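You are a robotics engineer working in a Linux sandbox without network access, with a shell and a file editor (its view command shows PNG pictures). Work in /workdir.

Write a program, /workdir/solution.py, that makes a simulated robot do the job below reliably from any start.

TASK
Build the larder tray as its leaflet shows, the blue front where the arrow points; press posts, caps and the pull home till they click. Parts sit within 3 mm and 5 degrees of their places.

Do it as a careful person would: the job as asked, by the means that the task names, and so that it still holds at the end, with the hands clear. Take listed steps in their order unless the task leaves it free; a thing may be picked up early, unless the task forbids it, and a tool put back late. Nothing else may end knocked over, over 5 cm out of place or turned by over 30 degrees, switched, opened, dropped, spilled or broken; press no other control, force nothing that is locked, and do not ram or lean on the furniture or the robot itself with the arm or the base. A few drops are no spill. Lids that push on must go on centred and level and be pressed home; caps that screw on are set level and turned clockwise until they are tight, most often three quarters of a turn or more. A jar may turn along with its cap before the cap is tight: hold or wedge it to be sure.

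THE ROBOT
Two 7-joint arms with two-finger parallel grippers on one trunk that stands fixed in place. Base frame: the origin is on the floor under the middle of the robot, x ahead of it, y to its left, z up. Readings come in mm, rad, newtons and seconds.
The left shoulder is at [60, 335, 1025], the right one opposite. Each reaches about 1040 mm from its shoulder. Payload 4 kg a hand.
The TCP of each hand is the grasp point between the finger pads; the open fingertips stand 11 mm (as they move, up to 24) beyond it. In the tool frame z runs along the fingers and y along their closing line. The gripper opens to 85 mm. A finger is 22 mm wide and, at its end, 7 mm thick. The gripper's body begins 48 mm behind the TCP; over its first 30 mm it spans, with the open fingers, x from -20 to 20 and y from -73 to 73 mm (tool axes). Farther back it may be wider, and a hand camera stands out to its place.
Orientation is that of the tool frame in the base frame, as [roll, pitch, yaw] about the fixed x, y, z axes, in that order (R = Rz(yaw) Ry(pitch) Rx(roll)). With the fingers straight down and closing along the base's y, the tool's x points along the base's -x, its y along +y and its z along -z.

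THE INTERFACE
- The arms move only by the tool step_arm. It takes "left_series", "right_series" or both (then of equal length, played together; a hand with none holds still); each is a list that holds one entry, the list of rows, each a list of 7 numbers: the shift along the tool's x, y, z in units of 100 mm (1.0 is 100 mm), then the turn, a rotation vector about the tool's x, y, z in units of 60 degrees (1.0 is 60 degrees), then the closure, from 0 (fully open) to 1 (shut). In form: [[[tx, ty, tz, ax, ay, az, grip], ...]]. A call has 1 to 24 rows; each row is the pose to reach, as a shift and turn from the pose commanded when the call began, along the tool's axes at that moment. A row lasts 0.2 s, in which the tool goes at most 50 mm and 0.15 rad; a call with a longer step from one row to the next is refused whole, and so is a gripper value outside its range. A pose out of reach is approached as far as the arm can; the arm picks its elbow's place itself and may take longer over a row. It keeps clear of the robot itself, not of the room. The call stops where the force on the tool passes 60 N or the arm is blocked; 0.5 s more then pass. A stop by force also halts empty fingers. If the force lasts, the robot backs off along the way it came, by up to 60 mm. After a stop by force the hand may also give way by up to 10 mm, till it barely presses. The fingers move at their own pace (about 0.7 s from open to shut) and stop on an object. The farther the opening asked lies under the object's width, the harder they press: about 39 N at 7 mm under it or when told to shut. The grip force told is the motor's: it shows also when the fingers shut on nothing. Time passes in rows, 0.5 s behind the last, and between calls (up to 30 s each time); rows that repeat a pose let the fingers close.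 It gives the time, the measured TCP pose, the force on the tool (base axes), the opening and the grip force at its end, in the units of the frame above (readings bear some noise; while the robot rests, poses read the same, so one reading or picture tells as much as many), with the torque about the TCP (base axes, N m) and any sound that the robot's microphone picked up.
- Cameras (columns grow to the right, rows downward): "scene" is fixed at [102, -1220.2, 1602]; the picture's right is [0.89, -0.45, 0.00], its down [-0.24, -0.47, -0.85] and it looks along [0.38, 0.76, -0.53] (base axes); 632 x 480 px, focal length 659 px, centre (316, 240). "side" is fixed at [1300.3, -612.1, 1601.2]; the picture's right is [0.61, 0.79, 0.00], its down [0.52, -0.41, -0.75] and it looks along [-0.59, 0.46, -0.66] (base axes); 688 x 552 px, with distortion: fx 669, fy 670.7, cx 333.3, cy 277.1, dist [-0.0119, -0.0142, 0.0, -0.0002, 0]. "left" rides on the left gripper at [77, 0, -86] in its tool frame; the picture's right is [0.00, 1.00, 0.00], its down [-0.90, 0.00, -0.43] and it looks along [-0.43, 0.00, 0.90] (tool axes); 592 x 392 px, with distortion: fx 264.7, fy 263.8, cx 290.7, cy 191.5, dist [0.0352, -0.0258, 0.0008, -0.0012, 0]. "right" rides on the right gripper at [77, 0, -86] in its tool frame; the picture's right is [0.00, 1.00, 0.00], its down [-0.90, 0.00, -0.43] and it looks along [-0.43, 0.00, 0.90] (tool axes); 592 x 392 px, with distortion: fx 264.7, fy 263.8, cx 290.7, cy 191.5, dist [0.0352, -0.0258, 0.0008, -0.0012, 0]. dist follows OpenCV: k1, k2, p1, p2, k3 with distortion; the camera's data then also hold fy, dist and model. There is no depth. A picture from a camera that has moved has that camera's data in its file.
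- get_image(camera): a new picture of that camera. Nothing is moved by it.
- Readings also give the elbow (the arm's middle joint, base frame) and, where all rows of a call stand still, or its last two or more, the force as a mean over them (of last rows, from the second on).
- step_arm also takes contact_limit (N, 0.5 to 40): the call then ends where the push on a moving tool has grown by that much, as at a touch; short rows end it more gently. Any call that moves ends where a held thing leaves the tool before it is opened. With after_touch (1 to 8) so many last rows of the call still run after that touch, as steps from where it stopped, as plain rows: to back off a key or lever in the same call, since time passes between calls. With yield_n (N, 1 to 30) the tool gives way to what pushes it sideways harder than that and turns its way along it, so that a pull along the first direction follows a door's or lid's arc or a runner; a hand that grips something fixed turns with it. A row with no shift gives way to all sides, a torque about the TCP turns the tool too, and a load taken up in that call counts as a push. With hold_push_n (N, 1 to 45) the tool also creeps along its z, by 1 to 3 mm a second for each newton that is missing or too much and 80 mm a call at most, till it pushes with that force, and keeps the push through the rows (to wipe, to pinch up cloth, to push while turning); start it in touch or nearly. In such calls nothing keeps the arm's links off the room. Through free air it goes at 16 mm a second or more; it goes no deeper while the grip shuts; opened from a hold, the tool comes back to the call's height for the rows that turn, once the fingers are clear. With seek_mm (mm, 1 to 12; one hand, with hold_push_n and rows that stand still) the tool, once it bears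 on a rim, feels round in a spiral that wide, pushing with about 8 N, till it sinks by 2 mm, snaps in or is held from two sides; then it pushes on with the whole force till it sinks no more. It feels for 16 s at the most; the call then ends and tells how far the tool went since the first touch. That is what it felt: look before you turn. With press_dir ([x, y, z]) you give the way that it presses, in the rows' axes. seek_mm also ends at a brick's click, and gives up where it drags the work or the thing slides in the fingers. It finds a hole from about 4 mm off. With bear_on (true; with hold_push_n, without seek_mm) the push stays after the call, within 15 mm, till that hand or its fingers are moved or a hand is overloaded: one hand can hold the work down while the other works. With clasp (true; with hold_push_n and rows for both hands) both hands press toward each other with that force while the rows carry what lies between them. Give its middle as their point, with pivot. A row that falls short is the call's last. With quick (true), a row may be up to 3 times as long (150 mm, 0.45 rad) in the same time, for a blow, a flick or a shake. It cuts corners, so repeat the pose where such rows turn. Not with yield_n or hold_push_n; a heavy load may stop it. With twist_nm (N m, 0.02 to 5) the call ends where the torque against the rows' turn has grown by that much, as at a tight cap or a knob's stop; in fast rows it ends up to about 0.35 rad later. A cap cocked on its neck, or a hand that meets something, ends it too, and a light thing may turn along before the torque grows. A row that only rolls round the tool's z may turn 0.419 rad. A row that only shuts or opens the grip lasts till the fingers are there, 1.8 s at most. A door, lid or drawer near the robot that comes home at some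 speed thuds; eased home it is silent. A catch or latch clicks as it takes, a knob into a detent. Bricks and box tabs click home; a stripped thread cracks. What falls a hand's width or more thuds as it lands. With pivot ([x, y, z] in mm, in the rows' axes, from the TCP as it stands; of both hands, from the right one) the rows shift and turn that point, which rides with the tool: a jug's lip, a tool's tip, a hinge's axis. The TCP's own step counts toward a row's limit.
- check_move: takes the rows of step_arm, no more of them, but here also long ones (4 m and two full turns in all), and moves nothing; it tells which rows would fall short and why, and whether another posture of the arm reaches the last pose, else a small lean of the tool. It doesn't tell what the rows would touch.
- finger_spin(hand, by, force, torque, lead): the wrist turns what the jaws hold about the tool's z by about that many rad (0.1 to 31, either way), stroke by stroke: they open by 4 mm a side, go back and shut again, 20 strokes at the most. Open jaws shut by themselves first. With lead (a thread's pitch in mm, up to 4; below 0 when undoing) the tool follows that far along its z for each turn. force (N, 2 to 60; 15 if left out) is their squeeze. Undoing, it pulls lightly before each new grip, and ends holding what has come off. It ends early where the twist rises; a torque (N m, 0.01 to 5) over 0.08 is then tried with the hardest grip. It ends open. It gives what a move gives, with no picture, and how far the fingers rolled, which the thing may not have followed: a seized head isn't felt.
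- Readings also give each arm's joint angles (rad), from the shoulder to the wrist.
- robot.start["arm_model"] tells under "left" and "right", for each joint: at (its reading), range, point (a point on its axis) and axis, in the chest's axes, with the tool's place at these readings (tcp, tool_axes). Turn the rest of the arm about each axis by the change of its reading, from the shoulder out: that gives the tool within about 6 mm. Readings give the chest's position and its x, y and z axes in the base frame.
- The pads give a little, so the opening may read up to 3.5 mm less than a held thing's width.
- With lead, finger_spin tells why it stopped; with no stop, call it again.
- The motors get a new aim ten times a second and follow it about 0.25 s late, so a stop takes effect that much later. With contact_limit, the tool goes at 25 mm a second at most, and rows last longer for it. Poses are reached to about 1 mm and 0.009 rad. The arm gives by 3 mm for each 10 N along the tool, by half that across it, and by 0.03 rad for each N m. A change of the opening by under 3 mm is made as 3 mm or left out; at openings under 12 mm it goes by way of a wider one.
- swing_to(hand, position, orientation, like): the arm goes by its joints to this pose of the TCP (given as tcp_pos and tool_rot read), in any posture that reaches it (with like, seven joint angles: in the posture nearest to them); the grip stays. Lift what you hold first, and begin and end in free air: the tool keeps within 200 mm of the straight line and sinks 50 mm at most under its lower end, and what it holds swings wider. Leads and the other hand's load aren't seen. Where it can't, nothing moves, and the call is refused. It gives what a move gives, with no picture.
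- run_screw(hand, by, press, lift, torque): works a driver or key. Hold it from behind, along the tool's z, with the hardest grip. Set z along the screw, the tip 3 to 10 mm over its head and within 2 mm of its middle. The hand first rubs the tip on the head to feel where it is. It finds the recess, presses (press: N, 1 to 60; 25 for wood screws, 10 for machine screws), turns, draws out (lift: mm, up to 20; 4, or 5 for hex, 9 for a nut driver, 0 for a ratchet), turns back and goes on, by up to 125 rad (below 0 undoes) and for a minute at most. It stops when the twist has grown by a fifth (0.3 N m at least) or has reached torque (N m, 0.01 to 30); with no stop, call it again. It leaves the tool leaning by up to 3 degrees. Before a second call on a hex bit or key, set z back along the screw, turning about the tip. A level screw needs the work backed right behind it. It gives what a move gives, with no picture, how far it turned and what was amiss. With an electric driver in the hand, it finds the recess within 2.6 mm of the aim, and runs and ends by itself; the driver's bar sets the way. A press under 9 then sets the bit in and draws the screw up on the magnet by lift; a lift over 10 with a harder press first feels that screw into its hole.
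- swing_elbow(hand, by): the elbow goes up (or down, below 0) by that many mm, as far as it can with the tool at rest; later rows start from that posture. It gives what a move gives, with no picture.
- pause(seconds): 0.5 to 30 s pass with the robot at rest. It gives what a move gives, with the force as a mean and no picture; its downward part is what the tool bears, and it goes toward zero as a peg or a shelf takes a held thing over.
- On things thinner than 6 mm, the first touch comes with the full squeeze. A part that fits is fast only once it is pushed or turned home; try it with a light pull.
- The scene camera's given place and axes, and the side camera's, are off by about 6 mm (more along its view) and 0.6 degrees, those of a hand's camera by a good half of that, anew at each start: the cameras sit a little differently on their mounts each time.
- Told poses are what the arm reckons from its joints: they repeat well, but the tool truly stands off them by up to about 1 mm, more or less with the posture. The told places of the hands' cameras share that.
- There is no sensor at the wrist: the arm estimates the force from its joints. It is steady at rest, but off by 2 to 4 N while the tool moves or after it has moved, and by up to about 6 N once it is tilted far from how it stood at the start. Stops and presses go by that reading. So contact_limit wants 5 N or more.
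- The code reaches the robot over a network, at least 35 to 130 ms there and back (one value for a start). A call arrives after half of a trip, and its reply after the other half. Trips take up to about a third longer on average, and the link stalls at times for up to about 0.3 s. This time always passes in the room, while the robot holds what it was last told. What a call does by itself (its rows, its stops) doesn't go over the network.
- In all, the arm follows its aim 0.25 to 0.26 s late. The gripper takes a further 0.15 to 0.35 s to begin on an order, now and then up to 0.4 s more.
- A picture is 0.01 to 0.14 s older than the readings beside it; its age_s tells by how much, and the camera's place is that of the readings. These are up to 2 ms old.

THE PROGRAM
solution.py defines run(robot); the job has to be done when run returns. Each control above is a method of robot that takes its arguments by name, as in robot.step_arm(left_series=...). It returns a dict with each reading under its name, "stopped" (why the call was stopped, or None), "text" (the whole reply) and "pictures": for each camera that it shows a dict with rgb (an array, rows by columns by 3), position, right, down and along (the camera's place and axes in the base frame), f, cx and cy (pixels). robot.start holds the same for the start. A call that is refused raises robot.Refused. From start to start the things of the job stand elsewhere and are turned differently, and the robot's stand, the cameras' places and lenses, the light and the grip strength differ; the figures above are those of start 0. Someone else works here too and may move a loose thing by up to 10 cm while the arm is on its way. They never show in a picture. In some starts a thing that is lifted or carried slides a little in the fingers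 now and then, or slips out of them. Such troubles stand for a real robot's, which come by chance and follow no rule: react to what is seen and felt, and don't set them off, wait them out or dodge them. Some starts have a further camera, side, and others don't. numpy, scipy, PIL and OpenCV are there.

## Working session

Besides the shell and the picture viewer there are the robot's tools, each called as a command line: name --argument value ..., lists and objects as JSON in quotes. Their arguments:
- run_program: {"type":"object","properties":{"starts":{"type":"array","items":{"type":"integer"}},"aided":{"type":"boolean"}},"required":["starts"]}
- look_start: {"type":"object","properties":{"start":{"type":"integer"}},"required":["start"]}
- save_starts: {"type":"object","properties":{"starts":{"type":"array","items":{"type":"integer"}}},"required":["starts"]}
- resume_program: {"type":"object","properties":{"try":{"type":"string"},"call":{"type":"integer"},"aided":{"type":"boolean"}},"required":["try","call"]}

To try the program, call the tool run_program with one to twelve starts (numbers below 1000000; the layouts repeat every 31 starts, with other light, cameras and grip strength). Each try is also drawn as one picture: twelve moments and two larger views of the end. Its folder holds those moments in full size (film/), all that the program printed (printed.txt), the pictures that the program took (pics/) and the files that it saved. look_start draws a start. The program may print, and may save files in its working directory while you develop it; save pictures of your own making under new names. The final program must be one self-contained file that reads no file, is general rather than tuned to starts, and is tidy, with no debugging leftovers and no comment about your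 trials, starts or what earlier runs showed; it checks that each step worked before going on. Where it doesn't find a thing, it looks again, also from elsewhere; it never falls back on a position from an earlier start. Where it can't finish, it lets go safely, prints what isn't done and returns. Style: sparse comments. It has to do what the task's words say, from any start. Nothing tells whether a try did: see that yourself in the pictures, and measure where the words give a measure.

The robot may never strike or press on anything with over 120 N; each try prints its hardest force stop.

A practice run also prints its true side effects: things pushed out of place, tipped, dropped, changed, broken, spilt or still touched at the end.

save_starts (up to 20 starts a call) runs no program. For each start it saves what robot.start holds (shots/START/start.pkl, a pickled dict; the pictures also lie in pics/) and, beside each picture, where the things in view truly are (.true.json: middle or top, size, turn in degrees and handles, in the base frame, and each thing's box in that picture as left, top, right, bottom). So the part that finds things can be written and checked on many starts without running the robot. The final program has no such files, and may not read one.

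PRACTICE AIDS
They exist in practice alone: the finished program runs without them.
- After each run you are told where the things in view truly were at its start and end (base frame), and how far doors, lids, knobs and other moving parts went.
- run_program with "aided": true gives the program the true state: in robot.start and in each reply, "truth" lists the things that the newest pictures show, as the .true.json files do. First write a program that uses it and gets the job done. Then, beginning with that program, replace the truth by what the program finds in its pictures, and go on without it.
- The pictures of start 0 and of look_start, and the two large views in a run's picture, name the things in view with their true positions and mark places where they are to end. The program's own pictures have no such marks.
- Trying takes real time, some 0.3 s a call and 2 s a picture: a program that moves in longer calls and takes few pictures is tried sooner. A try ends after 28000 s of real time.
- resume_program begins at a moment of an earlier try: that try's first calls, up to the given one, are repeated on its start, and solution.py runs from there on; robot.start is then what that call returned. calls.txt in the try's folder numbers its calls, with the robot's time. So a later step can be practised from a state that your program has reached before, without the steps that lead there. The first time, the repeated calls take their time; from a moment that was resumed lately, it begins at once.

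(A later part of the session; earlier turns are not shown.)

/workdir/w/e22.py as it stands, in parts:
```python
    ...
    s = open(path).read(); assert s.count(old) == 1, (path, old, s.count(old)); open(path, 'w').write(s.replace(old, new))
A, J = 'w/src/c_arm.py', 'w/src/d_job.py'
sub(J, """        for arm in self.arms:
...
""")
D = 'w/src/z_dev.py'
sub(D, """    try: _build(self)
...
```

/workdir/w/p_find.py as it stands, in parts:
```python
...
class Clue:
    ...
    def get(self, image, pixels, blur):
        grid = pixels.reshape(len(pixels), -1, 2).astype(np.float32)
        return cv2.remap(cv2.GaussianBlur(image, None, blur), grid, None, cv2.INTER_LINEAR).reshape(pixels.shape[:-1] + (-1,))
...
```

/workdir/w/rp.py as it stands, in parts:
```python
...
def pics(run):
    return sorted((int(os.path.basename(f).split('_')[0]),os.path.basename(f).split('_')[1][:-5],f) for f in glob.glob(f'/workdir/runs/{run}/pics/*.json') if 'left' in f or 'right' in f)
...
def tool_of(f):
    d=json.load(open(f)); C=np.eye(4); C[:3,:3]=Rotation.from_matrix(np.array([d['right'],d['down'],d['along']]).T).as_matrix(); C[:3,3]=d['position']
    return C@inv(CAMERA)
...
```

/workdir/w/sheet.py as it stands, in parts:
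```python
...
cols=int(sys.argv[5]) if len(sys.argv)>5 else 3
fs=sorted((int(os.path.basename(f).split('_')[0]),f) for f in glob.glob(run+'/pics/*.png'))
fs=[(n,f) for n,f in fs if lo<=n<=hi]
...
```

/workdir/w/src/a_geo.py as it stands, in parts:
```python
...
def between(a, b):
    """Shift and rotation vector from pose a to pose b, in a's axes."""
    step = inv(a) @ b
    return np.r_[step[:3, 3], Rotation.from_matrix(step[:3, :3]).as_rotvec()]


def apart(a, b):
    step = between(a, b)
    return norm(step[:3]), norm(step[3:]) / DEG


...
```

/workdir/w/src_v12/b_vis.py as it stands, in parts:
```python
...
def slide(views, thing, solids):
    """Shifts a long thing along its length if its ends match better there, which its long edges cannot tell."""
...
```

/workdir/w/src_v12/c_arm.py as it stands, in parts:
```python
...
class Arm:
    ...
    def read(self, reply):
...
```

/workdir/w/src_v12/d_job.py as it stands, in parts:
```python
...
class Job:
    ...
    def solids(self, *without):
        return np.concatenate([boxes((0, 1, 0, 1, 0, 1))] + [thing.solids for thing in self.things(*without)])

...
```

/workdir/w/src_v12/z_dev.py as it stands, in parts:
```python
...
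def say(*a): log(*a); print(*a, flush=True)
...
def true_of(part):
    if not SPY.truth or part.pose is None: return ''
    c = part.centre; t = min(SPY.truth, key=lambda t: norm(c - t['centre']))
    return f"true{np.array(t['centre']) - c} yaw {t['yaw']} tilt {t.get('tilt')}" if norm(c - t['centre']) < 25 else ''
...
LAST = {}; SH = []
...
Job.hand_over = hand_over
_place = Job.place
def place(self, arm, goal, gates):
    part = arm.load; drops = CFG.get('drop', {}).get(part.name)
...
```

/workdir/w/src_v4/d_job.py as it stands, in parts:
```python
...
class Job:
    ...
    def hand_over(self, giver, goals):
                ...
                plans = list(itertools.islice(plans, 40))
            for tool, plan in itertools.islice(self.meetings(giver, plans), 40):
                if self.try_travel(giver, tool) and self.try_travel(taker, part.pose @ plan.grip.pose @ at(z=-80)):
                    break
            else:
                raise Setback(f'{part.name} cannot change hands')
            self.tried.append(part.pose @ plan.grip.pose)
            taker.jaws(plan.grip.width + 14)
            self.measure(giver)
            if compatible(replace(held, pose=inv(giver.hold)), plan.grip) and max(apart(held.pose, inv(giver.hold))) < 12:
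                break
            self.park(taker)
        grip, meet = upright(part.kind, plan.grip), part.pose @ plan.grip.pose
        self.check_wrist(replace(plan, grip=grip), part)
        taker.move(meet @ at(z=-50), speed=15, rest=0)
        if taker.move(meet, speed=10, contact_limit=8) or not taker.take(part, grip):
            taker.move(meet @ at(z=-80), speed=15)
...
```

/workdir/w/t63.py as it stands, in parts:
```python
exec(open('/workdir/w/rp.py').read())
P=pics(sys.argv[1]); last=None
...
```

run_program --starts '[2022,2023,2025]'

```text
start 2022: the program ran to its end; ended at 1397 s after 917 calls; force stops 0; side effects: none; picture: runs/045_start2022/film.png
truly, at the start (base frame, mm): side pane middle [695.0, 490.0, 785.0], turned 0.0 degrees; gallery rail middle [695.0, 335.0, 770.0], turned 0.0 degrees; side pane middle [695.0, 440.0, 785.0], turned 0.0 degrees; gallery rail middle [695.0, 287.0, 770.0], turned 0.0 degrees; front panel middle [763.0, -348.0, 803.0], turned -90.0 degrees; back panel middle [763.0, -296.0, 803.0], turned -90.0 degrees; long divider middle [695.0, 388.0, 781.0], turned 0.0 degrees; cross divider middle [763.0, -244.0, 781.0], turned -90.0 degrees; cross divider middle [763.0, -192.0, 781.0], turned -90.0 degrees; corner post middle [625.0, -171.0, 811.0], turned -90.0 degrees; post cap middle [520.0, -113.0, 752.0], turned 0.0 degrees; corner post middle [625.0, -227.0, 811.0], turned -90.0 degrees; post cap middle [568.0, -58.0, 758.0], turned -72.0 degrees; corner post middle [625.0, -283.0, 811.0], turned -90.0 degrees; post cap middle [579.0, -263.0, 758.0], turned 100.0 degrees; corner post middle [625.0, -339.0, 811.0], turned -90.0 degrees
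truly, at the end (base frame, mm): side pane middle [625.0, 68.0, 797.0], turned -90.0 degrees; gallery rail middle [805.0, 68.0, 854.0], turned -90.0 degrees; side pane middle [805.0, 68.0, 797.0], turned -90.0 degrees; gallery rail middle [625.0, 69.0, 854.0], turned -90.0 degrees; front panel middle [715.0, 220.0, 815.0], turned -90.0 degrees; back panel middle [715.0, -80.0, 815.0], turned -90.0 degrees; long divider middle [715.0, 69.0, 788.0], turned -90.0 degrees; cross divider middle [716.0, 119.0, 788.0], turned -90.0 degrees; cross divider middle [715.0, 19.0, 788.0], turned -90.0 degrees; corner post middle [806.0, 219.0, 814.0], turned 0.0 degrees; post cap middle [806.0, 219.0, 870.0], turned 0.0 degrees; corner post middle [805.0, -81.0, 814.0], turned 0.0 degrees; post cap middle [626.0, 219.0, 870.0], turned -90.0 degrees; corner post middle [626.0, 219.0, 814.0], turned -90.0 degrees; post cap middle [805.0, -81.0, 870.0], turned 90.0 degrees; corner post middle [625.0, -81.0, 814.0], turned -89.0 degrees
Setback: rail 2 slipped out of the fingers
The tray is built.

start 2023: the program ran to its end; ended at 1265 s after 849 calls; force stops 0; side effects: none; picture: runs/045_start2023/film.png
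truly, at the start (base frame, mm): side pane middle [695.0, 390.0, 785.0], turned 0.0 degrees; gallery rail middle [695.0, 235.0, 770.0], turned 0.0 degrees; side pane middle [695.0, 340.0, 785.0], turned 0.0 degrees; gallery rail middle [695.0, 187.0, 770.0], turned 0.0 degrees; front panel middle [763.0, -448.0, 803.0], turned -90.0 degrees; back panel middle [763.0, -396.0, 803.0], turned -90.0 degrees; long divider middle [695.0, 288.0, 781.0], turned 0.0 degrees; cross divider middle [763.0, -344.0, 781.0], turned -90.0 degrees; cross divider middle [763.0, -292.0, 781.0], turned -90.0 degrees; corner post middle [625.0, -271.0, 811.0], turned -90.0 degrees; post cap middle [626.0, -228.0, 758.0], turned 164.0 degrees; corner post middle [625.0, -327.0, 811.0], turned -90.0 degrees; post cap middle [576.0, -378.0, 758.0], turned 26.0 degrees; corner post middle [625.0, -383.0, 811.0], turned -90.0 degrees; post cap middle [543.0, -191.0, 758.0], turned 22.0 degrees; corner post middle [625.0, -439.0, 811.0], turned -90.0 degrees
truly, at the end (base frame, mm): side pane middle [625.0, -30.0, 797.0], turned -90.0 degrees; gallery rail middle [805.0, -30.0, 854.0], turned 90.0 degrees; side pane middle [806.0, -31.0, 797.0], turned -90.0 degrees; gallery rail middle [626.0, -31.0, 854.0], turned -90.0 degrees; front panel middle [715.0, 120.0, 815.0], turned -90.0 degrees; back panel middle [715.0, -180.0, 815.0], turned -90.0 degrees; long divider middle [715.0, -30.0, 788.0], turned -90.0 degrees; cross divider middle [715.0, 20.0, 788.0], turned -90.0 degrees; cross divider middle [716.0, -80.0, 788.0], turned -90.0 degrees; corner post middle [805.0, 120.0, 814.0], turned 0.0 degrees; post cap middle [625.0, -180.0, 870.0], turned -90.0 degrees; corner post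 middle [805.0, -180.0, 814.0], turned -180.0 degrees; post cap middle [625.0, 120.0, 870.0], turned 0.0 degrees; corner post middle [625.0, 120.0, 814.0], turned -90.0 degrees; post cap middle [805.0, 120.0, 870.0], turned 90.0 degrees; corner post middle [625.0, -180.0, 814.0], turned -89.0 degrees
The tray is built.

start 2025: the program ran to its end; ended at 1296 s after 901 calls; force stops 0; side effects: none; picture: runs/045_start2025/film.png
truly, at the start (base frame, mm): side pane middle [695.0, 390.0, 785.0], turned 0.0 degrees; gallery rail middle [695.0, 235.0, 770.0], turned 0.0 degrees; side pane middle [695.0, 340.0, 785.0], turned 0.0 degrees; gallery rail middle [695.0, 187.0, 770.0], turned 0.0 degrees; front panel middle [763.0, -448.0, 803.0], turned -90.0 degrees; back panel middle [763.0, -396.0, 803.0], turned -90.0 degrees; long divider middle [695.0, 288.0, 781.0], turned 0.0 degrees; cross divider middle [763.0, -344.0, 781.0], turned -90.0 degrees; cross divider middle [763.0, -292.0, 781.0], turned -90.0 degrees; corner post middle [625.0, -271.0, 811.0], turned -90.0 degrees; post cap middle [580.0, -225.0, 758.0], turned -12.0 degrees; corner post middle [625.0, -327.0, 811.0], turned -90.0 degrees; post cap middle [548.0, -386.0, 758.0], turned 127.0 degrees; corner post middle [625.0, -383.0, 811.0], turned -90.0 degrees; post cap middle [580.0, -280.0, 758.0], turned -167.0 degrees; corner post middle [625.0, -439.0, 811.0], turned -90.0 degrees
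truly, at the end (base frame, mm): side pane middle [625.0, -30.0, 797.0], turned -90.0 degrees; gallery rail middle [805.0, -31.0, 854.0], turned 90.0 degrees; side pane middle [805.0, -31.0, 797.0], turned -90.0 degrees; gallery rail middle [625.0, -30.0, 854.0], turned -90.0 degrees; front panel middle [717.0, 120.0, 815.0], turned -90.0 degrees; back panel middle [715.0, -180.0, 815.0], turned -90.0 degrees; long divider middle [715.0, -30.0, 788.0], turned -90.0 degrees; cross divider middle [716.0, 20.0, 788.0], turned -90.0 degrees; cross divider middle [715.0, -80.0, 788.0], turned -90.0 degrees; corner post middle [806.0, 119.0, 814.0], turned 0.0 degrees; post cap middle [806.0, 119.0, 870.0], turned 0.0 degrees; corner post middle [805.0, -181.0, 814.0], turned 179.0 degrees; post cap middle [626.0, 120.0, 870.0], turned 89.0 degrees; corner post middle [626.0, 120.0, 814.0], turned -90.0 degrees; post cap middle [805.0, -181.0, 870.0], turned 180.0 degrees; corner post middle [625.0, -180.0, 814.0], turned -90.0 degrees
Setback: cap 2 was not found
The tray is built.
```

```bash
cd /workdir; ls runs/045_start2022/film | tr '\n' ' '; ls runs/045_start2022/pics | tail -6; python3 -c "
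import cv2; print(cv2.imread('runs/045_start2022/film.png').shape)"; cat w/sheet2.py | head -30
```

```text
00_0s.png 01_38s.png 02_103s.png 03_153s.png 04_216s.png 05_297s.png 06_472s.png 07_662s.png 08_818s.png 09_991s.png 10_1223s.png 11_1397s.png 958_right.json
958_right.png
962_left.json
962_left.png
963_right.json
963_right.png
(1000, 1280, 3)
import sys,glob,os,cv2,numpy as np
run,out,cols,scale=sys.argv[1],sys.argv[2],int(sys.argv[3]),float(sys.argv[4])
ims=[]
for n in sys.argv[5:]:
    f=glob.glob(f'/workdir/runs/{run}/pics/{int(n):03d}_*.png')[0]
    im=cv2.resize(cv2.imread(f),(int(592*scale),int(392*scale)),interpolation=cv2.INTER_AREA); cv2.putText(im,os.path.basename(f)[:-4],(5,16),0,0.5,(0,255,255),2); ims.append(im)
while len(ims)%cols: ims.append(np.zeros_like(ims[0]))
cv2.imwrite(out,np.vstack([np.hstack(ims[i:i+cols]) for i in range(0,len(ims),cols)]))
```

View /workdir/runs/045_start2022/film.png

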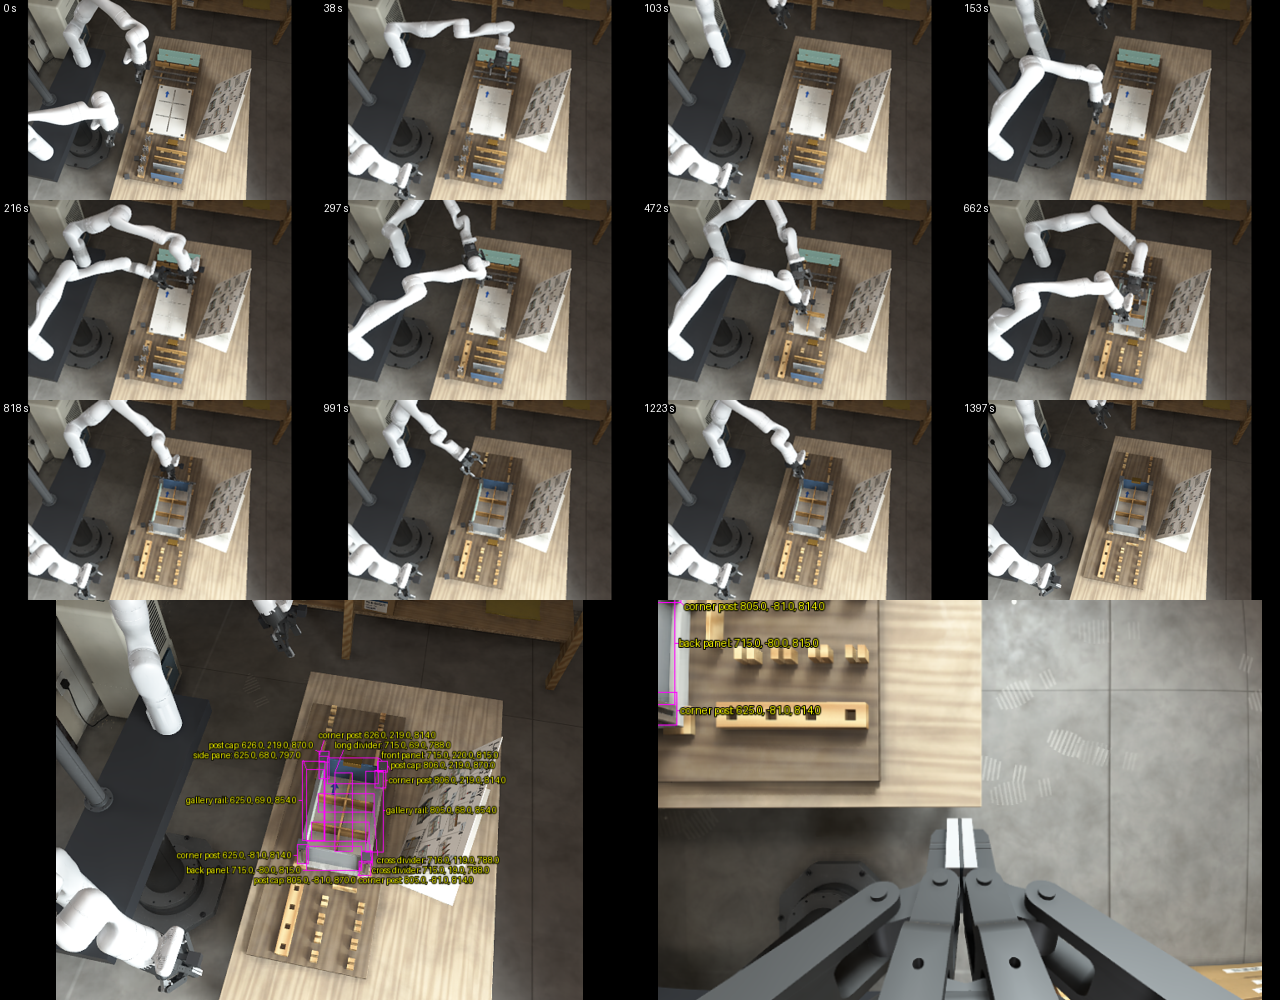

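```bash
cd /workdir; cat > w/ends.py <<'EOF'
import sys,glob,os,cv2,numpy as np
rows=[]
for run in sorted(sum((glob.glob(f'/workdir/runs/{a}*') for a in sys.argv[1:]),[])):
    P=sorted(glob.glob(run+'/pics/*.png'),key=lambda f:int(os.path.basename(f).split('_')[0]))[-2:]
    ims=[cv2.resize(cv2.imread(f),(423,280),interpolation=cv2.INTER_AREA) for f in P]
    e=cv2.imread(sorted(glob.glob(run+'/film/*.png'))[-1]); h,w=e.shape[:2]
    ims.append(cv2.resize(e[h//2-100:h//2+110,w//2-110:w//2+130],(320,280),interpolation=cv2.INTER_CUBIC))
    r=np.hstack(ims); cv2.putText(r,run[-9:],(5,16),0,0.5,(0,255,255),2); rows.append(r)
cv2.imwrite('/workdir/w/z.png',np.vstack(rows))
EOF
python3 w/ends.py 045
```

```text
(no output)
```

View /workdir/w/z.png

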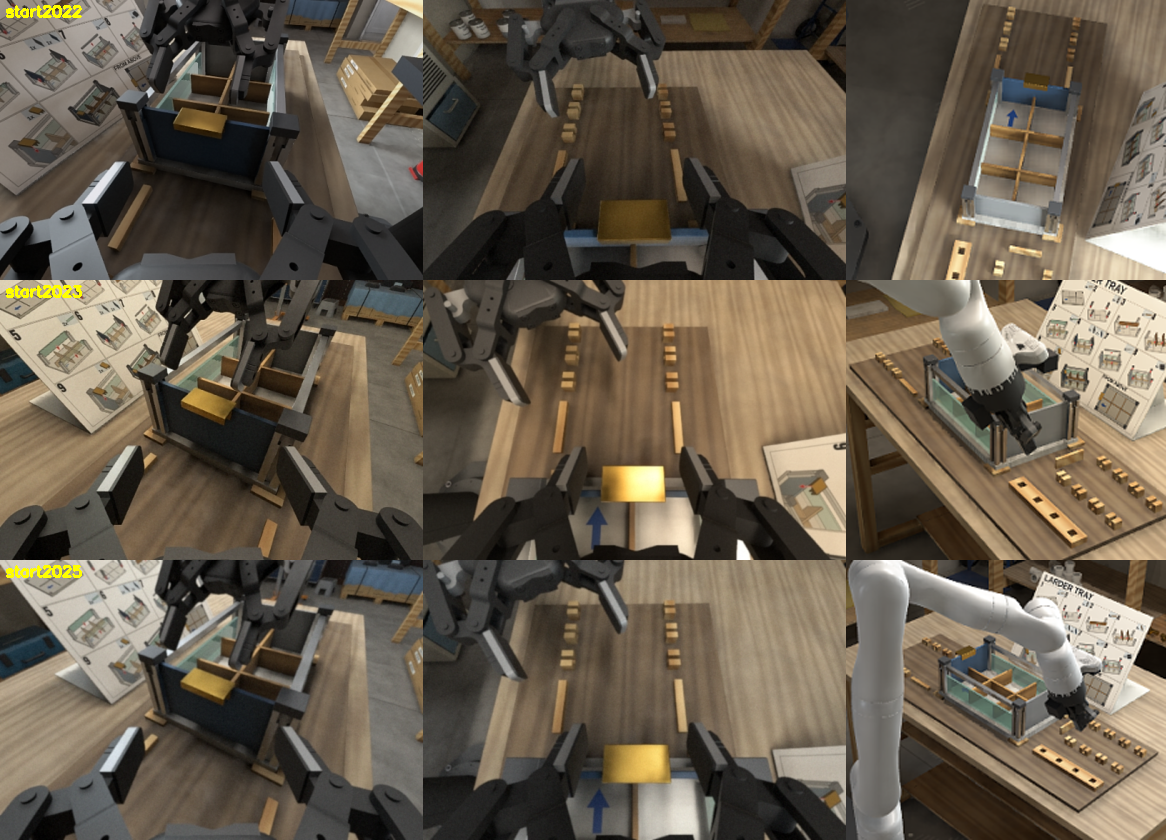

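run_program --starts '[2027,2028,2029,2031]'

```text
start 2027: the program ran to its end; ended at 1255 s after 888 calls; force stops 0; side effects: none; picture: runs/046_start2027/film.png
truly, at the start (base frame, mm): side pane middle [695.0, 490.0, 785.0], turned 0.0 degrees; gallery rail middle [695.0, 335.0, 770.0], turned 0.0 degrees; side pane middle [695.0, 440.0, 785.0], turned 0.0 degrees; gallery rail middle [695.0, 287.0, 770.0], turned 0.0 degrees; front panel middle [763.0, -348.0, 803.0], turned -90.0 degrees; back panel middle [763.0, -296.0, 803.0], turned -90.0 degrees; long divider middle [695.0, 388.0, 781.0], turned 0.0 degrees; cross divider middle [763.0, -244.0, 781.0], turned -90.0 degrees; cross divider middle [763.0, -192.0, 781.0], turned -90.0 degrees; corner post middle [625.0, -171.0, 811.0], turned -90.0 degrees; post cap middle [547.0, -29.0, 758.0], turned 11.0 degrees; corner post middle [625.0, -227.0, 811.0], turned -90.0 degrees; post cap middle [671.0, -383.0, 754.0], turned -20.0 degrees; corner post middle [625.0, -283.0, 811.0], turned -90.0 degrees; post cap middle [581.0, -77.0, 758.0], turned 78.0 degrees; corner post middle [625.0, -339.0, 811.0], turned -90.0 degrees
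truly, at the end (base frame, mm): side pane middle [625.0, 70.0, 797.0], turned -90.0 degrees; gallery rail middle [805.0, 70.0, 854.0], turned -90.0 degrees; side pane middle [805.0, 70.0, 797.0], turned -90.0 degrees; gallery rail middle [625.0, 70.0, 854.0], turned -90.0 degrees; front panel middle [714.0, 220.0, 815.0], turned -90.0 degrees; back panel middle [715.0, -80.0, 815.0], turned -90.0 degrees; long divider middle [715.0, 70.0, 788.0], turned -90.0 degrees; cross divider middle [715.0, 120.0, 788.0], turned -90.0 degrees; cross divider middle [715.0, 20.0, 788.0], turned -90.0 degrees; corner post middle [805.0, 220.0, 814.0], turned 0.0 degrees; post cap middle [805.0, -80.0, 870.0], turned 0.0 degrees; corner post middle [805.0, -80.0, 814.0], turned 0.0 degrees; post cap middle [625.0, -80.0, 870.0], turned -1.0 degrees; corner post middle [625.0, 220.0, 814.0], turned -90.0 degrees; post cap middle [805.0, 220.0, 870.0], turned 90.0 degrees; corner post middle [625.0, -80.0, 814.0], turned -90.0 degrees
The tray is built.

start 2028: the program ran to its end; ended at 1126 s after 805 calls; force stops 0; side effects: none; picture: runs/046_start2028/film.png
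truly, at the start (base frame, mm): side pane middle [695.0, 490.0, 785.0], turned 0.0 degrees; gallery rail middle [695.0, 335.0, 770.0], turned 0.0 degrees; side pane middle [695.0, 440.0, 785.0], turned 0.0 degrees; gallery rail middle [695.0, 287.0, 770.0], turned 0.0 degrees; front panel middle [763.0, -348.0, 803.0], turned -90.0 degrees; back panel middle [763.0, -296.0, 803.0], turned -90.0 degrees; long divider middle [695.0, 388.0, 781.0], turned 0.0 degrees; cross divider middle [763.0, -244.0, 781.0], turned -90.0 degrees; cross divider middle [763.0, -192.0, 781.0], turned -90.0 degrees; corner post middle [625.0, -171.0, 811.0], turned -90.0 degrees; post cap middle [536.0, 2.0, 758.0], turned 150.0 degrees; corner post middle [625.0, -227.0, 811.0], turned -90.0 degrees; post cap middle [535.0, -201.0, 758.0], turned -143.0 degrees; corner post middle [625.0, -283.0, 811.0], turned -90.0 degrees; post cap middle [560.0, -286.0, 758.0], turned -90.0 degrees; corner post middle [625.0, -339.0, 811.0], turned -90.0 degrees
truly, at the end (base frame, mm): side pane middle [624.0, 69.0, 797.0], turned -90.0 degrees; gallery rail middle [805.0, 70.0, 854.0], turned -90.0 degrees; side pane middle [805.0, 69.0, 797.0], turned -90.0 degrees; gallery rail middle [625.0, 70.0, 854.0], turned -90.0 degrees; front panel middle [714.0, 220.0, 815.0], turned -90.0 degrees; back panel middle [716.0, -80.0, 815.0], turned -90.0 degrees; long divider middle [715.0, 70.0, 788.0], turned -90.0 degrees; cross divider middle [715.0, 120.0, 788.0], turned -90.0 degrees; cross divider middle [715.0, 20.0, 788.0], turned -90.0 degrees; corner post middle [805.0, 220.0, 814.0], turned 0.0 degrees; post cap middle [805.0, 220.0, 870.0], turned 180.0 degrees; corner post middle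 [805.0, -80.0, 814.0], turned 1.0 degrees; post cap middle [625.0, 220.0, 870.0], turned -90.0 degrees; corner post middle [625.0, 220.0, 814.0], turned -90.0 degrees; post cap middle [805.0, -80.0, 870.0], turned -90.0 degrees; corner post middle [625.0, -80.0, 814.0], turned -89.0 degrees
The tray is built.

start 2029: the program ran to its end; ended at 1725 s after 1104 calls; force stops 0; side effects: none; picture: runs/046_start2029/film.png
truly, at the start (base frame, mm): side pane middle [695.0, 490.0, 785.0], turned 0.0 degrees; gallery rail middle [695.0, 335.0, 770.0], turned 0.0 degrees; side pane middle [695.0, 440.0, 785.0], turned 0.0 degrees; gallery rail middle [695.0, 287.0, 770.0], turned 0.0 degrees; front panel middle [763.0, -348.0, 803.0], turned -90.0 degrees; back panel middle [763.0, -296.0, 803.0], turned -90.0 degrees; long divider middle [695.0, 388.0, 781.0], turned 0.0 degrees; cross divider middle [763.0, -244.0, 781.0], turned -90.0 degrees; cross divider middle [763.0, -192.0, 781.0], turned -90.0 degrees; corner post middle [625.0, -171.0, 811.0], turned -90.0 degrees; post cap middle [570.0, -28.0, 758.0], turned -76.0 degrees; corner post middle [625.0, -227.0, 811.0], turned -90.0 degrees; post cap middle [521.0, -44.0, 753.0], turned 89.0 degrees; corner post middle [625.0, -283.0, 811.0], turned -90.0 degrees; post cap middle [536.0, -297.0, 758.0], turned 35.0 degrees; corner post middle [625.0, -339.0, 811.0], turned -90.0 degrees
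truly, at the end (base frame, mm): side pane middle [625.0, 70.0, 797.0], turned -90.0 degrees; gallery rail middle [805.0, 71.0, 854.0], turned -90.0 degrees; side pane middle [806.0, 71.0, 797.0], turned -90.0 degrees; gallery rail middle [626.0, 71.0, 854.0], turned -90.0 degrees; front panel middle [716.0, 221.0, 815.0], turned -90.0 degrees; back panel middle [715.0, -80.0, 815.0], turned 90.0 degrees; long divider middle [715.0, 71.0, 788.0], turned 90.0 degrees; cross divider middle [715.0, 121.0, 788.0], turned -90.0 degrees; cross divider middle [716.0, 21.0, 788.0], turned -90.0 degrees; corner post middle [806.0, 221.0, 814.0], turned 0.0 degrees; post cap middle [806.0, 221.0, 870.0], turned -89.0 degrees; corner post middle [806.0, -79.0, 814.0], turned 0.0 degrees; post cap middle [626.0, 221.0, 870.0], turned 89.0 degrees; corner post middle [626.0, 221.0, 814.0], turned -90.0 degrees; post cap middle [806.0, -79.0, 870.0], turned 0.0 degrees; corner post middle [626.0, -79.0, 814.0], turned -89.0 degrees
Setback: long divider slipped out of the fingers
Setback: long divider shifts in the fingers
Setback: long divider shifts in the fingers
Setback: cross divider 2 slipped out of the fingers
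Setback: back panel slipped out of the fingers
The tray is built.

start 2031: the program ran to its end; ended at 1143 s after 808 calls; force stops 0; side effects: none; picture: runs/046_start2031/film.png
truly, at the start (base frame, mm): side pane middle [695.0, 390.0, 785.0], turned 0.0 degrees; gallery rail middle [695.0, 235.0, 770.0], turned 0.0 degrees; side pane middle [695.0, 340.0, 785.0], turned 0.0 degrees; gallery rail middle [695.0, 187.0, 770.0], turned 0.0 degrees; front panel middle [763.0, -448.0, 803.0], turned -90.0 degrees; back panel middle [763.0, -396.0, 803.0], turned -90.0 degrees; long divider middle [695.0, 288.0, 781.0], turned 0.0 degrees; cross divider middle [763.0, -344.0, 781.0], turned -90.0 degrees; cross divider middle [763.0, -292.0, 781.0], turned -90.0 degrees; corner post middle [625.0, -271.0, 811.0], turned -90.0 degrees; post cap middle [577.0, -169.0, 758.0], turned -20.0 degrees; corner post middle [625.0, -327.0, 811.0], turned -90.0 degrees; post cap middle [573.0, -222.0, 758.0], turned -59.0 degrees; corner post middle [625.0, -383.0, 811.0], turned -90.0 degrees; post cap middle [534.0, -57.0, 758.0], turned -74.0 degrees; corner post middle [625.0, -439.0, 811.0], turned -90.0 degrees
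truly, at the end (base frame, mm): side pane middle [625.0, -31.0, 797.0], turned -90.0 degrees; gallery rail middle [805.0, -30.0, 854.0], turned 90.0 degrees; side pane middle [805.0, -31.0, 797.0], turned -90.0 degrees; gallery rail middle [625.0, -30.0, 854.0], turned -90.0 degrees; front panel middle [717.0, 120.0, 815.0], turned -90.0 degrees; back panel middle [716.0, -180.0, 815.0], turned -90.0 degrees; long divider middle [715.0, -30.0, 788.0], turned -90.0 degrees; cross divider middle [716.0, 20.0, 788.0], turned -90.0 degrees; cross divider middle [715.0, -80.0, 788.0], turned -90.0 degrees; corner post middle [806.0, 120.0, 814.0], turned 0.0 degrees; post cap middle [806.0, 120.0, 870.0], turned 0.0 degrees; corner post middle [805.0, -180.0, 814.0], turned 180.0 degrees; post cap middle [625.0, -180.0, 870.0], turned -90.0 degrees; corner post middle [626.0, 120.0, 814.0], turned -90.0 degrees; post cap middle [626.0, 120.0, 870.0], turned -90.0 degrees; corner post middle [625.0, -180.0, 814.0], turned -90.0 degrees
The tray is built.
```

```bash
cd /workdir; cmp solution.py w/final_v2.py && echo same; python3 w/ends.py 046
```

```text
same
```

View /workdir/w/z.png

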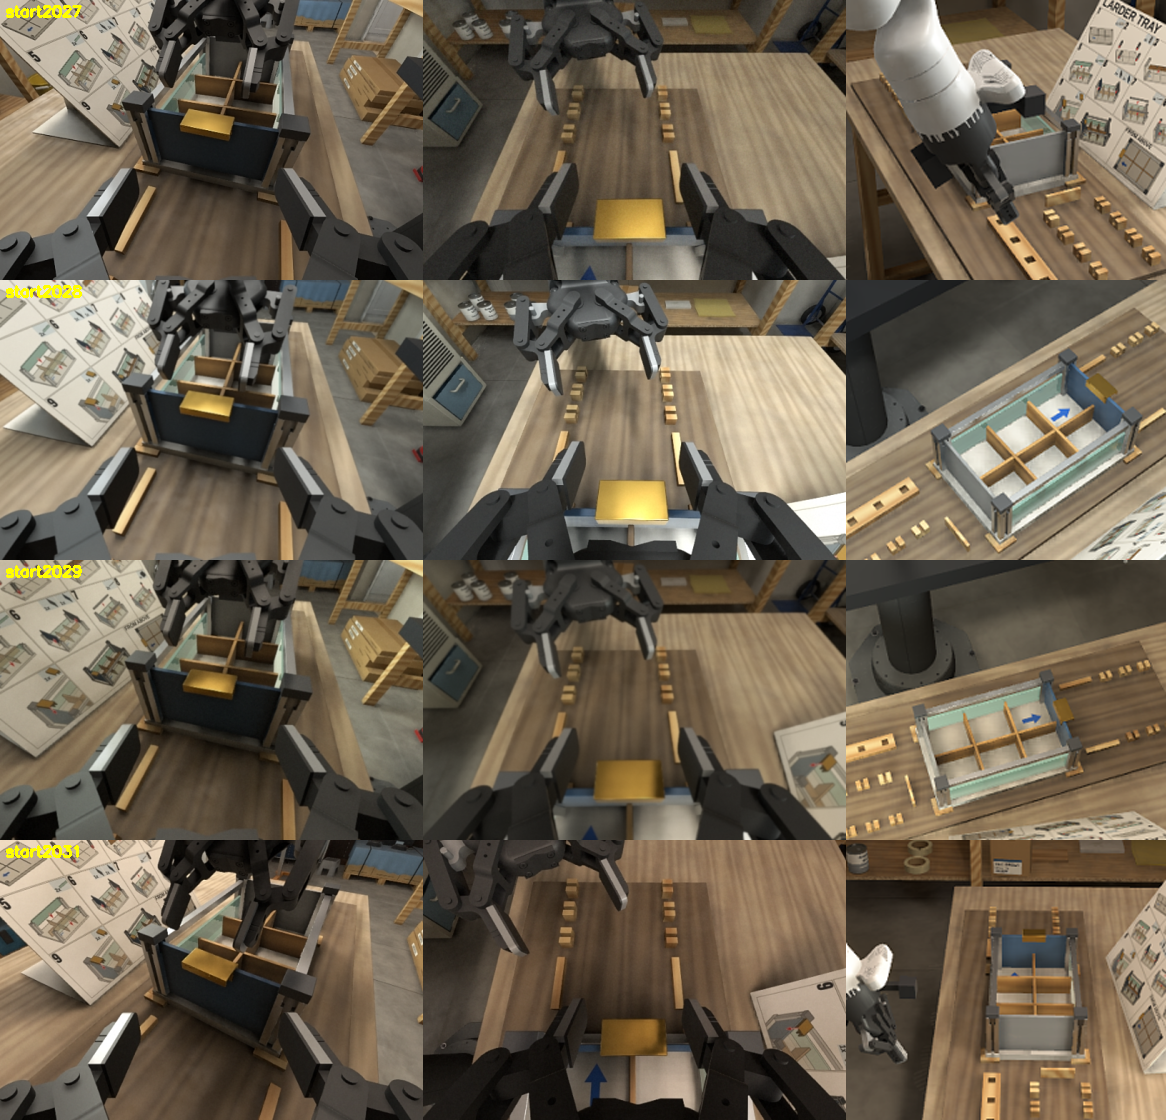

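```bash
cd /workdir; cat w/t63.py | head -20; python3 - <<'EOF'
exec(open('/workdir/w/rp.py').read())
P=pics('046_start2029')
L=[l.split() for l in open('/workdir/runs/046_start2029/calls.txt')]
out=[]
for n,name,f in P:
    T=tool_of(f); out.append(f"{n}{name[0]}{np.round(T[:3,3]).astype(int).tolist()}".replace(' ',''))
k=[i for i,p in enumerate(P) if 270<p[0]<560]
print(' '.join(out[k[0]:k[-1]]))
EOF
```

```text
exec(open('/workdir/w/rp.py').read())
P=pics(sys.argv[1]); last=None
for g in groups([p for p in P if int(sys.argv[2])<=p[0]<=int(sys.argv[3])]):
    s=' | '.join(f'{name[0]} {tool_of(f)[:3,3].round(0).astype(int).tolist()}' for n,name,f in g)
    t=np.concatenate([tool_of(f)[:3,3] for _,_,f in g])
    if last is None or len(last)!=len(t) or abs(last-t).max()>25: print(g[0][0],s)
    else: print('.',end='')
    last=t
284r[621,-340,910] 296l[519,-79,856] 297r[624,-80,876] 301l[520,-79,856] 302r[625,-81,856] 307l[520,-79,856] 308r[625,-81,900] 331l[692,389,864] 347l[634,282,951] 350l[634,499,953] 353l[573,412,951] 359l[642,437,874] 362l[676,280,873] 365l[607,365,874] 373l[530,421,832] 386l[545,305,1113] 387r[621,217,1036] 396l[557,293,1111] 398l[557,293,1111] 400l[557,293,1111] 402r[597,120,1043] 412l[608,268,1099] 413r[672,104,1041] 422l[465,13,1002] 423r[642,-22,1033] 431l[407,-9,1060] 432r[615,-69,1047] 441l[455,18,1052] 442r[640,-70,1048] 453l[586,676,944] 456l[615,474,952] 459l[708,529,986] 465l[658,529,873] 468l[555,643,864] 471l[555,562,864] 479l[630,604,830] 491l[677,201,980] 493l[677,201,980] 494r[672,75,1026] 508l[607,73,825] 509r[716,52,831] 511l[607,73,825] 512r[716,48,834] 516l[607,73,825] 517r[716,49,820] 521l[607,73,825] 522r[716,48,815] 526l[607,73,825] 527r[717,49,865] 534r[729,-191,867] 545l[650,137,907] 546r[683,19,877] 550l[650,137,907] 551r[683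,20,857] 554l[650,137,907] 555r[684,19,833] 558l[650,137,907]
```

```bash
cd /workdir; python3 w/sheet2.py 046_start2029 w/z.png 4 0.62 359 373 386 387 400 402 412 413 422 423 431 432 441 442 468 479
```

```text
(no output)
```

View /workdir/w/z.png

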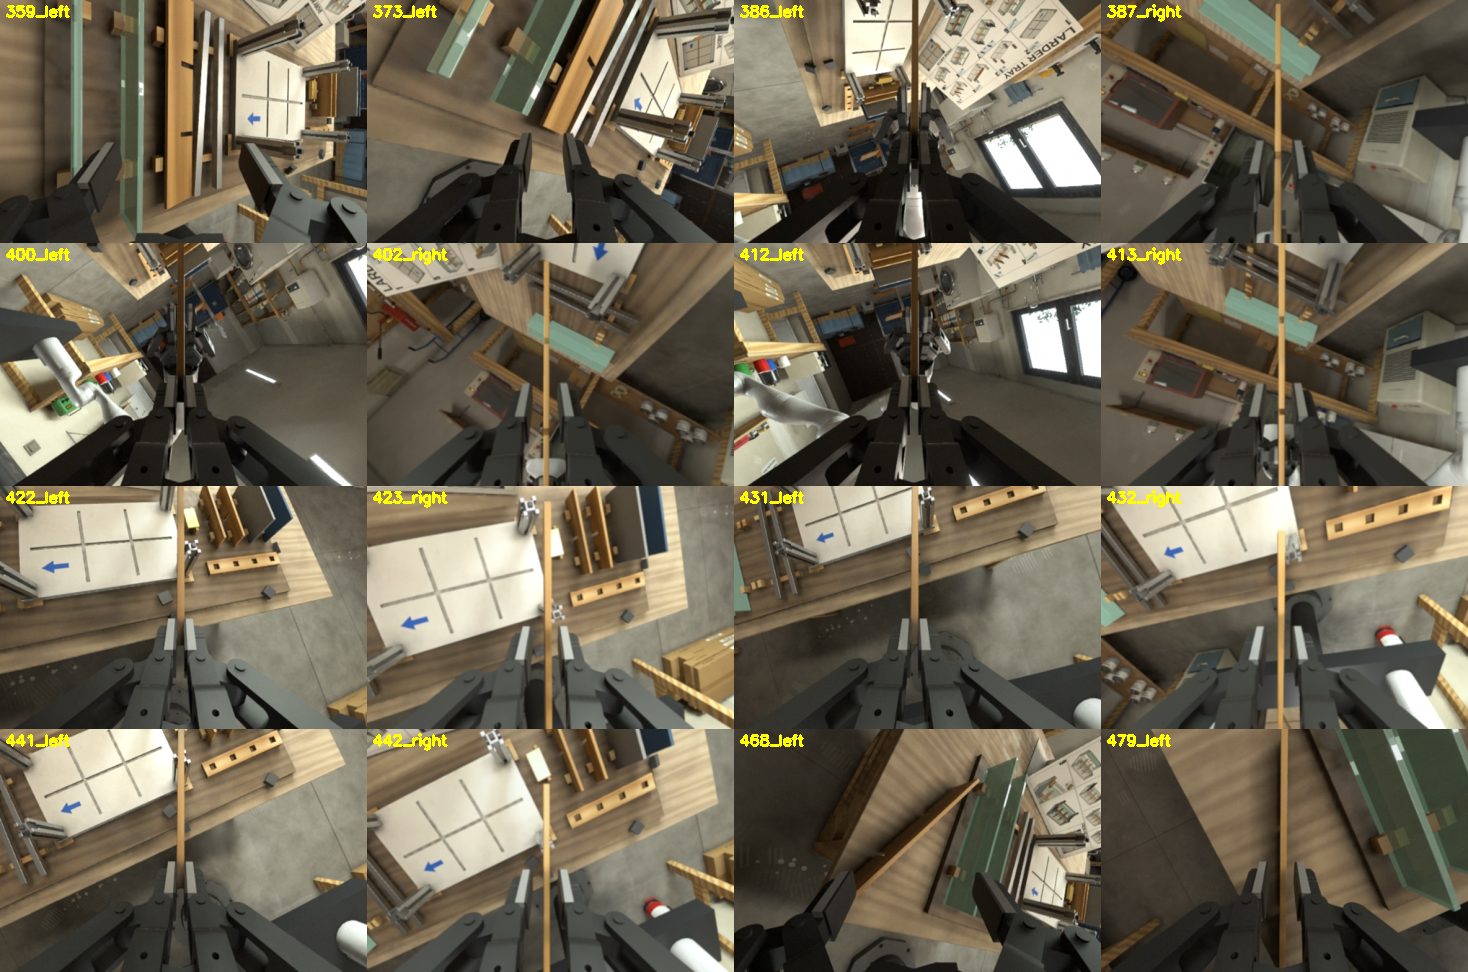

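```bash
cd /workdir; python3 - <<'EOF'
import cv2,glob,numpy as np
ims=[]
for n in (386,400,412,422,431,441):
    im=cv2.imread(glob.glob(f'runs/046_start2029/pics/{n}_left.png')[0])[0:300,266:316]
    ims.append(cv2.resize(np.clip((im/255.)**.7*255,0,255).astype(np.uint8),None,fx=4,fy=2,interpolation=cv2.INTER_CUBIC))
cv2.imwrite('w/z.png',np.hstack(ims))
EOF
grep -n "handed\|shifts in" runs/*/log.txt runs/*/printed.txt | cut -d: -f1,3- | sed 's/runs.//' | grep -v "printed.txt:  handed" | awk '{print $1,$2,$3,$4,$5,$6,$7}' | cut -c1-90 | tail -30
```

```text
029_start1007/log.txt: handed[414] to right w 6 cost
031_start2/log.txt: handed[146] to left w 26 cost
031_start2/log.txt: handed[244] to left w 26 cost
031_start2/log.txt: handed[344] to left w 26 cost
031_start2/log.txt: handed[438] to left w 26 cost
031_start2/log.txt: handed[530] to right w 6 cost
032_start1/log.txt: handed[490] to right w 6 cost
033_start1/log.txt: handed[685] to left w 6 cost
033_start1/log.txt: handed[1253] to left w 56 cost
034_start0/log.txt: handed[319] to left w 56 cost
034_start0/log.txt: handed[369] to left w 30 cost
034_start0/log.txt: handed[539] to right w 56 cost
034_start0/log.txt: handed[674] to right w 30 cost
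034_start0/log.txt: handed[691] to left w 56 cost
034_start0/log.txt: handed[770] to right w 56 cost
035_start2002/log.txt: handed[498] to right w 6 cost
036_start2004/log.txt: handed[309] to right w 6 cost
036_start2004/log.txt: handed[534] to right w 6 cost
037_start2007/log.txt: handed[566] to right w 6 cost
037_start2009/log.txt: handed[465] to left w 6 cost
037_start2009/log.txt: handed[732] to left w 6 cost
039_start2010/log.txt: handed[760] to right w 27 cost
040_start2018/printed.txt:Setback: rail 1 shifts in the fingers
040_start2018/printed.txt:Setback: rail 1 shifts in the fingers
046_start2029/printed.txt:Setback: long divider shifts in the fingers
046_start2029/printed.txt:Setback: long divider shifts in the fingers
```

View /workdir/w/z.png

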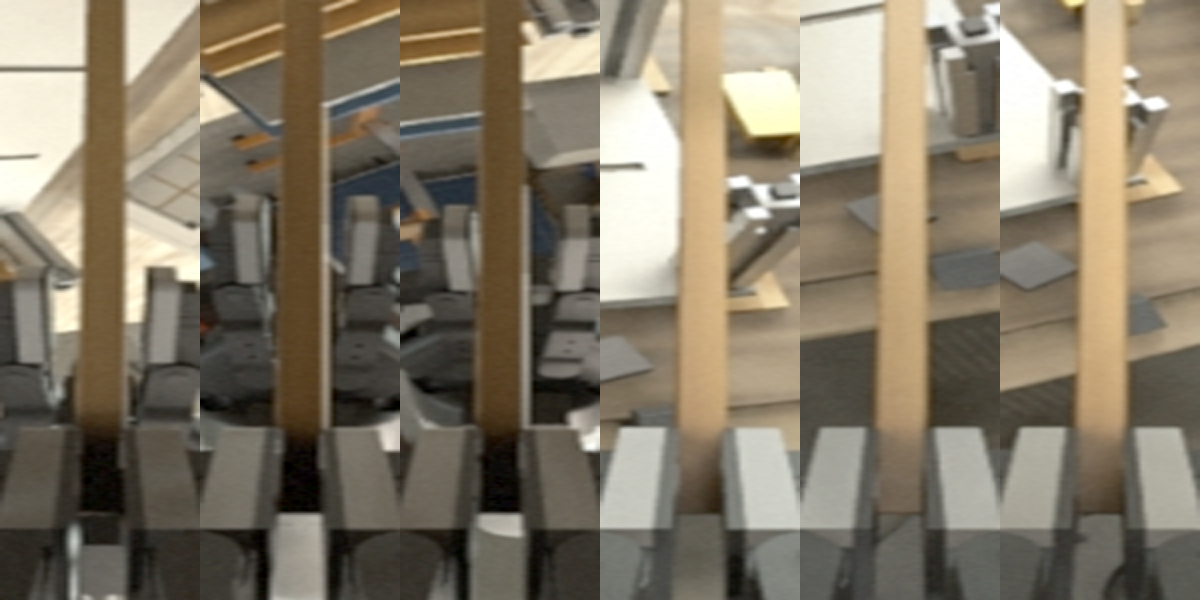

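```bash
cd /workdir; for f in runs/03[1-9]*/log.txt; do grep -B3 "handed" $f | grep "fit\[" | tail -8 | sed "s|^|${f:5:13}|; s/t=[0-9]* //; s/seat\[[^]]*\]//" | cut -c1-150; done | awk 'NR%1==0' | grep -v "post\|pull" | tail -24; grep -n "afresh" w/src_v9/d_job.py w/src_v8/d_job.py 2>/dev/null | cut -c1-120; ls -d w/src_v*
```

```text
031_start2/lo  fit[510] long divider q=0.89/0.96 moved[ 0.11 -0.13  0.21 -0.06  0.03  0.21]  true[-0.5   0.41  0.27] yaw -50.0 tilt 91
031_start2/lo  fit[523] long divider q=0.82/0.97 moved[ 0.58 -0.38 -0.28 -0.47 -0.05 -0.16]  true[-0.91 -0.35 -0.44] yaw -21.0 tilt 48
032_start1/lo  fit[483] side pane 2 q=0.77/0.95 moved[ 1.67 -0.97  0.89 -0.48  0.03 -0.07]  true[1.43 1.68 0.78] yaw -146.0 tilt 128
032_start1/lo  fit[483] side pane 2 q=0.75/0.93 moved[-0.02  0.03  0.12 -0.01 -0.04  0.05]  true[-0.82  0.04  2.01] yaw -146.0 tilt 128
033_start1/lo  fit[665] front panel q=0.90/0.82 moved[-0.21 -0.53  2.26  0.2   0.06 -0.03]  true[-0.26  2.66  1.04] yaw -90.0 tilt 90
033_start1/lo  fit[678] front panel q=0.72/0.79 moved[-0.23 -0.18  2.88  0.21 -2.31  0.27]  true[ 0.    0.8  -0.87] yaw -169.0 tilt 91
035_start2002  fit[478] side pane 1 q=0.94/0.93 moved[-1.76  1.2  -1.76  0.14 -0.05 -0.16]  true[-1.5   0.91  1.38] yaw 0.0 tilt 64
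035_start2002  fit[491] side pane 1 q=0.88/0.96 moved[ 1.04 -0.03 -9.15  0.53 -1.87  0.24]  true[-0.99  2.9  -0.55] yaw 22.0 tilt 86
036_start2004  fit[289] long divider q=0.90/0.96 moved[ 0.27  0.    0.06  0.13 -0.01 -0.16]  true[0.03 0.59 1.21] yaw -1.0 tilt 81
036_start2004  fit[302] long divider q=0.91/0.97 moved[-0.09 -0.68 -0.44  0.12 -0.05 -0.05]  true[-0.54  0.42  0.6 ] yaw -2.0 tilt 32
036_start2004  fit[527] side pane 2 q=0.90/0.95 moved[ 0.35 -1.3   0.68 -0.71  0.34  0.26]  true[0.45 1.62 1.06] yaw -135.0 tilt 132
036_start2004  fit[527] side pane 2 q=0.90/0.95 moved[ 1.11 -0.05  0.06 -0.52 -0.01 -0.02]  true[ 7.04  8.46 -1.74] yaw -135.0 tilt 132
037_start2007  fit[546] side pane 1 q=0.92/0.00 moved[ 1.13 -0.2  -0.04  0.   -0.   -0.  ]  
037_start2007  fit[559] side pane 1 q=0.92/0.35 moved[-1.02  0.91  0.12  0.76 -0.23  0.18]  
037_start2009  fit[445] side pane 1 q=0.86/0.97 moved[-0.35  0.16  0.11 -0.12  0.22  0.07]  
037_start2009  fit[458] side pane 1 q=0.91/0.18 moved[-0.1   0.54 -1.74  0.15  1.19  0.03]  
037_start2009  fit[715] side pane 1 q=0.95/0.38 moved[ 1.59 -0.08 -1.04  0.03  0.15 -0.03]  
037_start2009  fit[725] side pane 1 q=0.88/0.15 moved[-0.39  0.8   0.51 -0.09  1.62 -0.02]  
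037_start2009  fit[725] side pane 1 q=0.85/0.13 moved[-0.    0.1  -0.01 -0.01  0.17 -0.01]  
039_start2010  fit[740] cap 4 q=0.62/0.86 moved[ 0.    0.38 -0.75  1.93  1.91 -0.49]  
039_start2010  fit[753] cap 4 q=0.72/0.62 moved[-0.76 -0.13 -0.66 -5.74 -2.93 -1.63]  
w/src_v9/d_job.py:459:    def measure(self, arm, afresh=False):
w/src_v9/d_job.py:464:        if afresh and slide(views, part, self.solids(part)):
w/src_v9/d_job.py:729:            self.measure(giver, afresh=True)
w/src_v9/d_job.py:800:            self.measure(arm, afresh=not look)
w/src_v9/d_job.py:813:                    self.measure(arm, afresh=True)
w/src_v8/d_job.py:419:    def measure(self, arm, afresh=False):
w/src_v8/d_job.py:424:        if afresh and slide(views, part, self.solids(part)):
w/src_v8/d_job.py:688:            self.measure(giver, afresh=True)
w/src_v8/d_job.py:759:            self.measure(arm, afresh=not look)
w/src_v8/d_job.py:772:                    self.measure(arm, afresh=True)
w/src_v1
w/src_v10
w/src_v11
w/src_v12
w/src_v2
w/src_v3
w/src_v4
w/src_v5
w/src_v6
w/src_v7
w/src_v8
w/src_v9
```

```bash
cd /workdir; python3 - <<'EOF'
def sub(path, old, new):
    s = open(path).read(); assert s.count(old) == 1, (path, old, s.count(old)); open(path, 'w').write(s.replace(old, new))
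sub('w/src/d_job.py', "self.measure(giver, afresh=True)", "self.measure(giver)")
sub('w/src/z_dev.py', "_place = Job.place\n", """_measure = Job.measure
def measure(self, arm, afresh=False):
    before = arm.hold; _measure(self, arm, afresh)
    if traceback.extract_stack()[-2].name == 'hand_over':
        part = arm.load; pose = part.pose; slide(list(self.last_view.values()), part, self.solids(part)); d = between(pose, part.pose)[0]; part.pose = pose
        say(f'  meeting[{SPY.n}] {part.name} q={LAST.get(part, 0):.2f} change {np.array(apart(before, arm.hold))} slide would be {d:.0f} {true_of(part)}')
Job.measure = measure
_place = Job.place
""")
EOF
w/mk.sh '{"halt":6, "stop":"rail 1"}'
```

```text
(no output)
```

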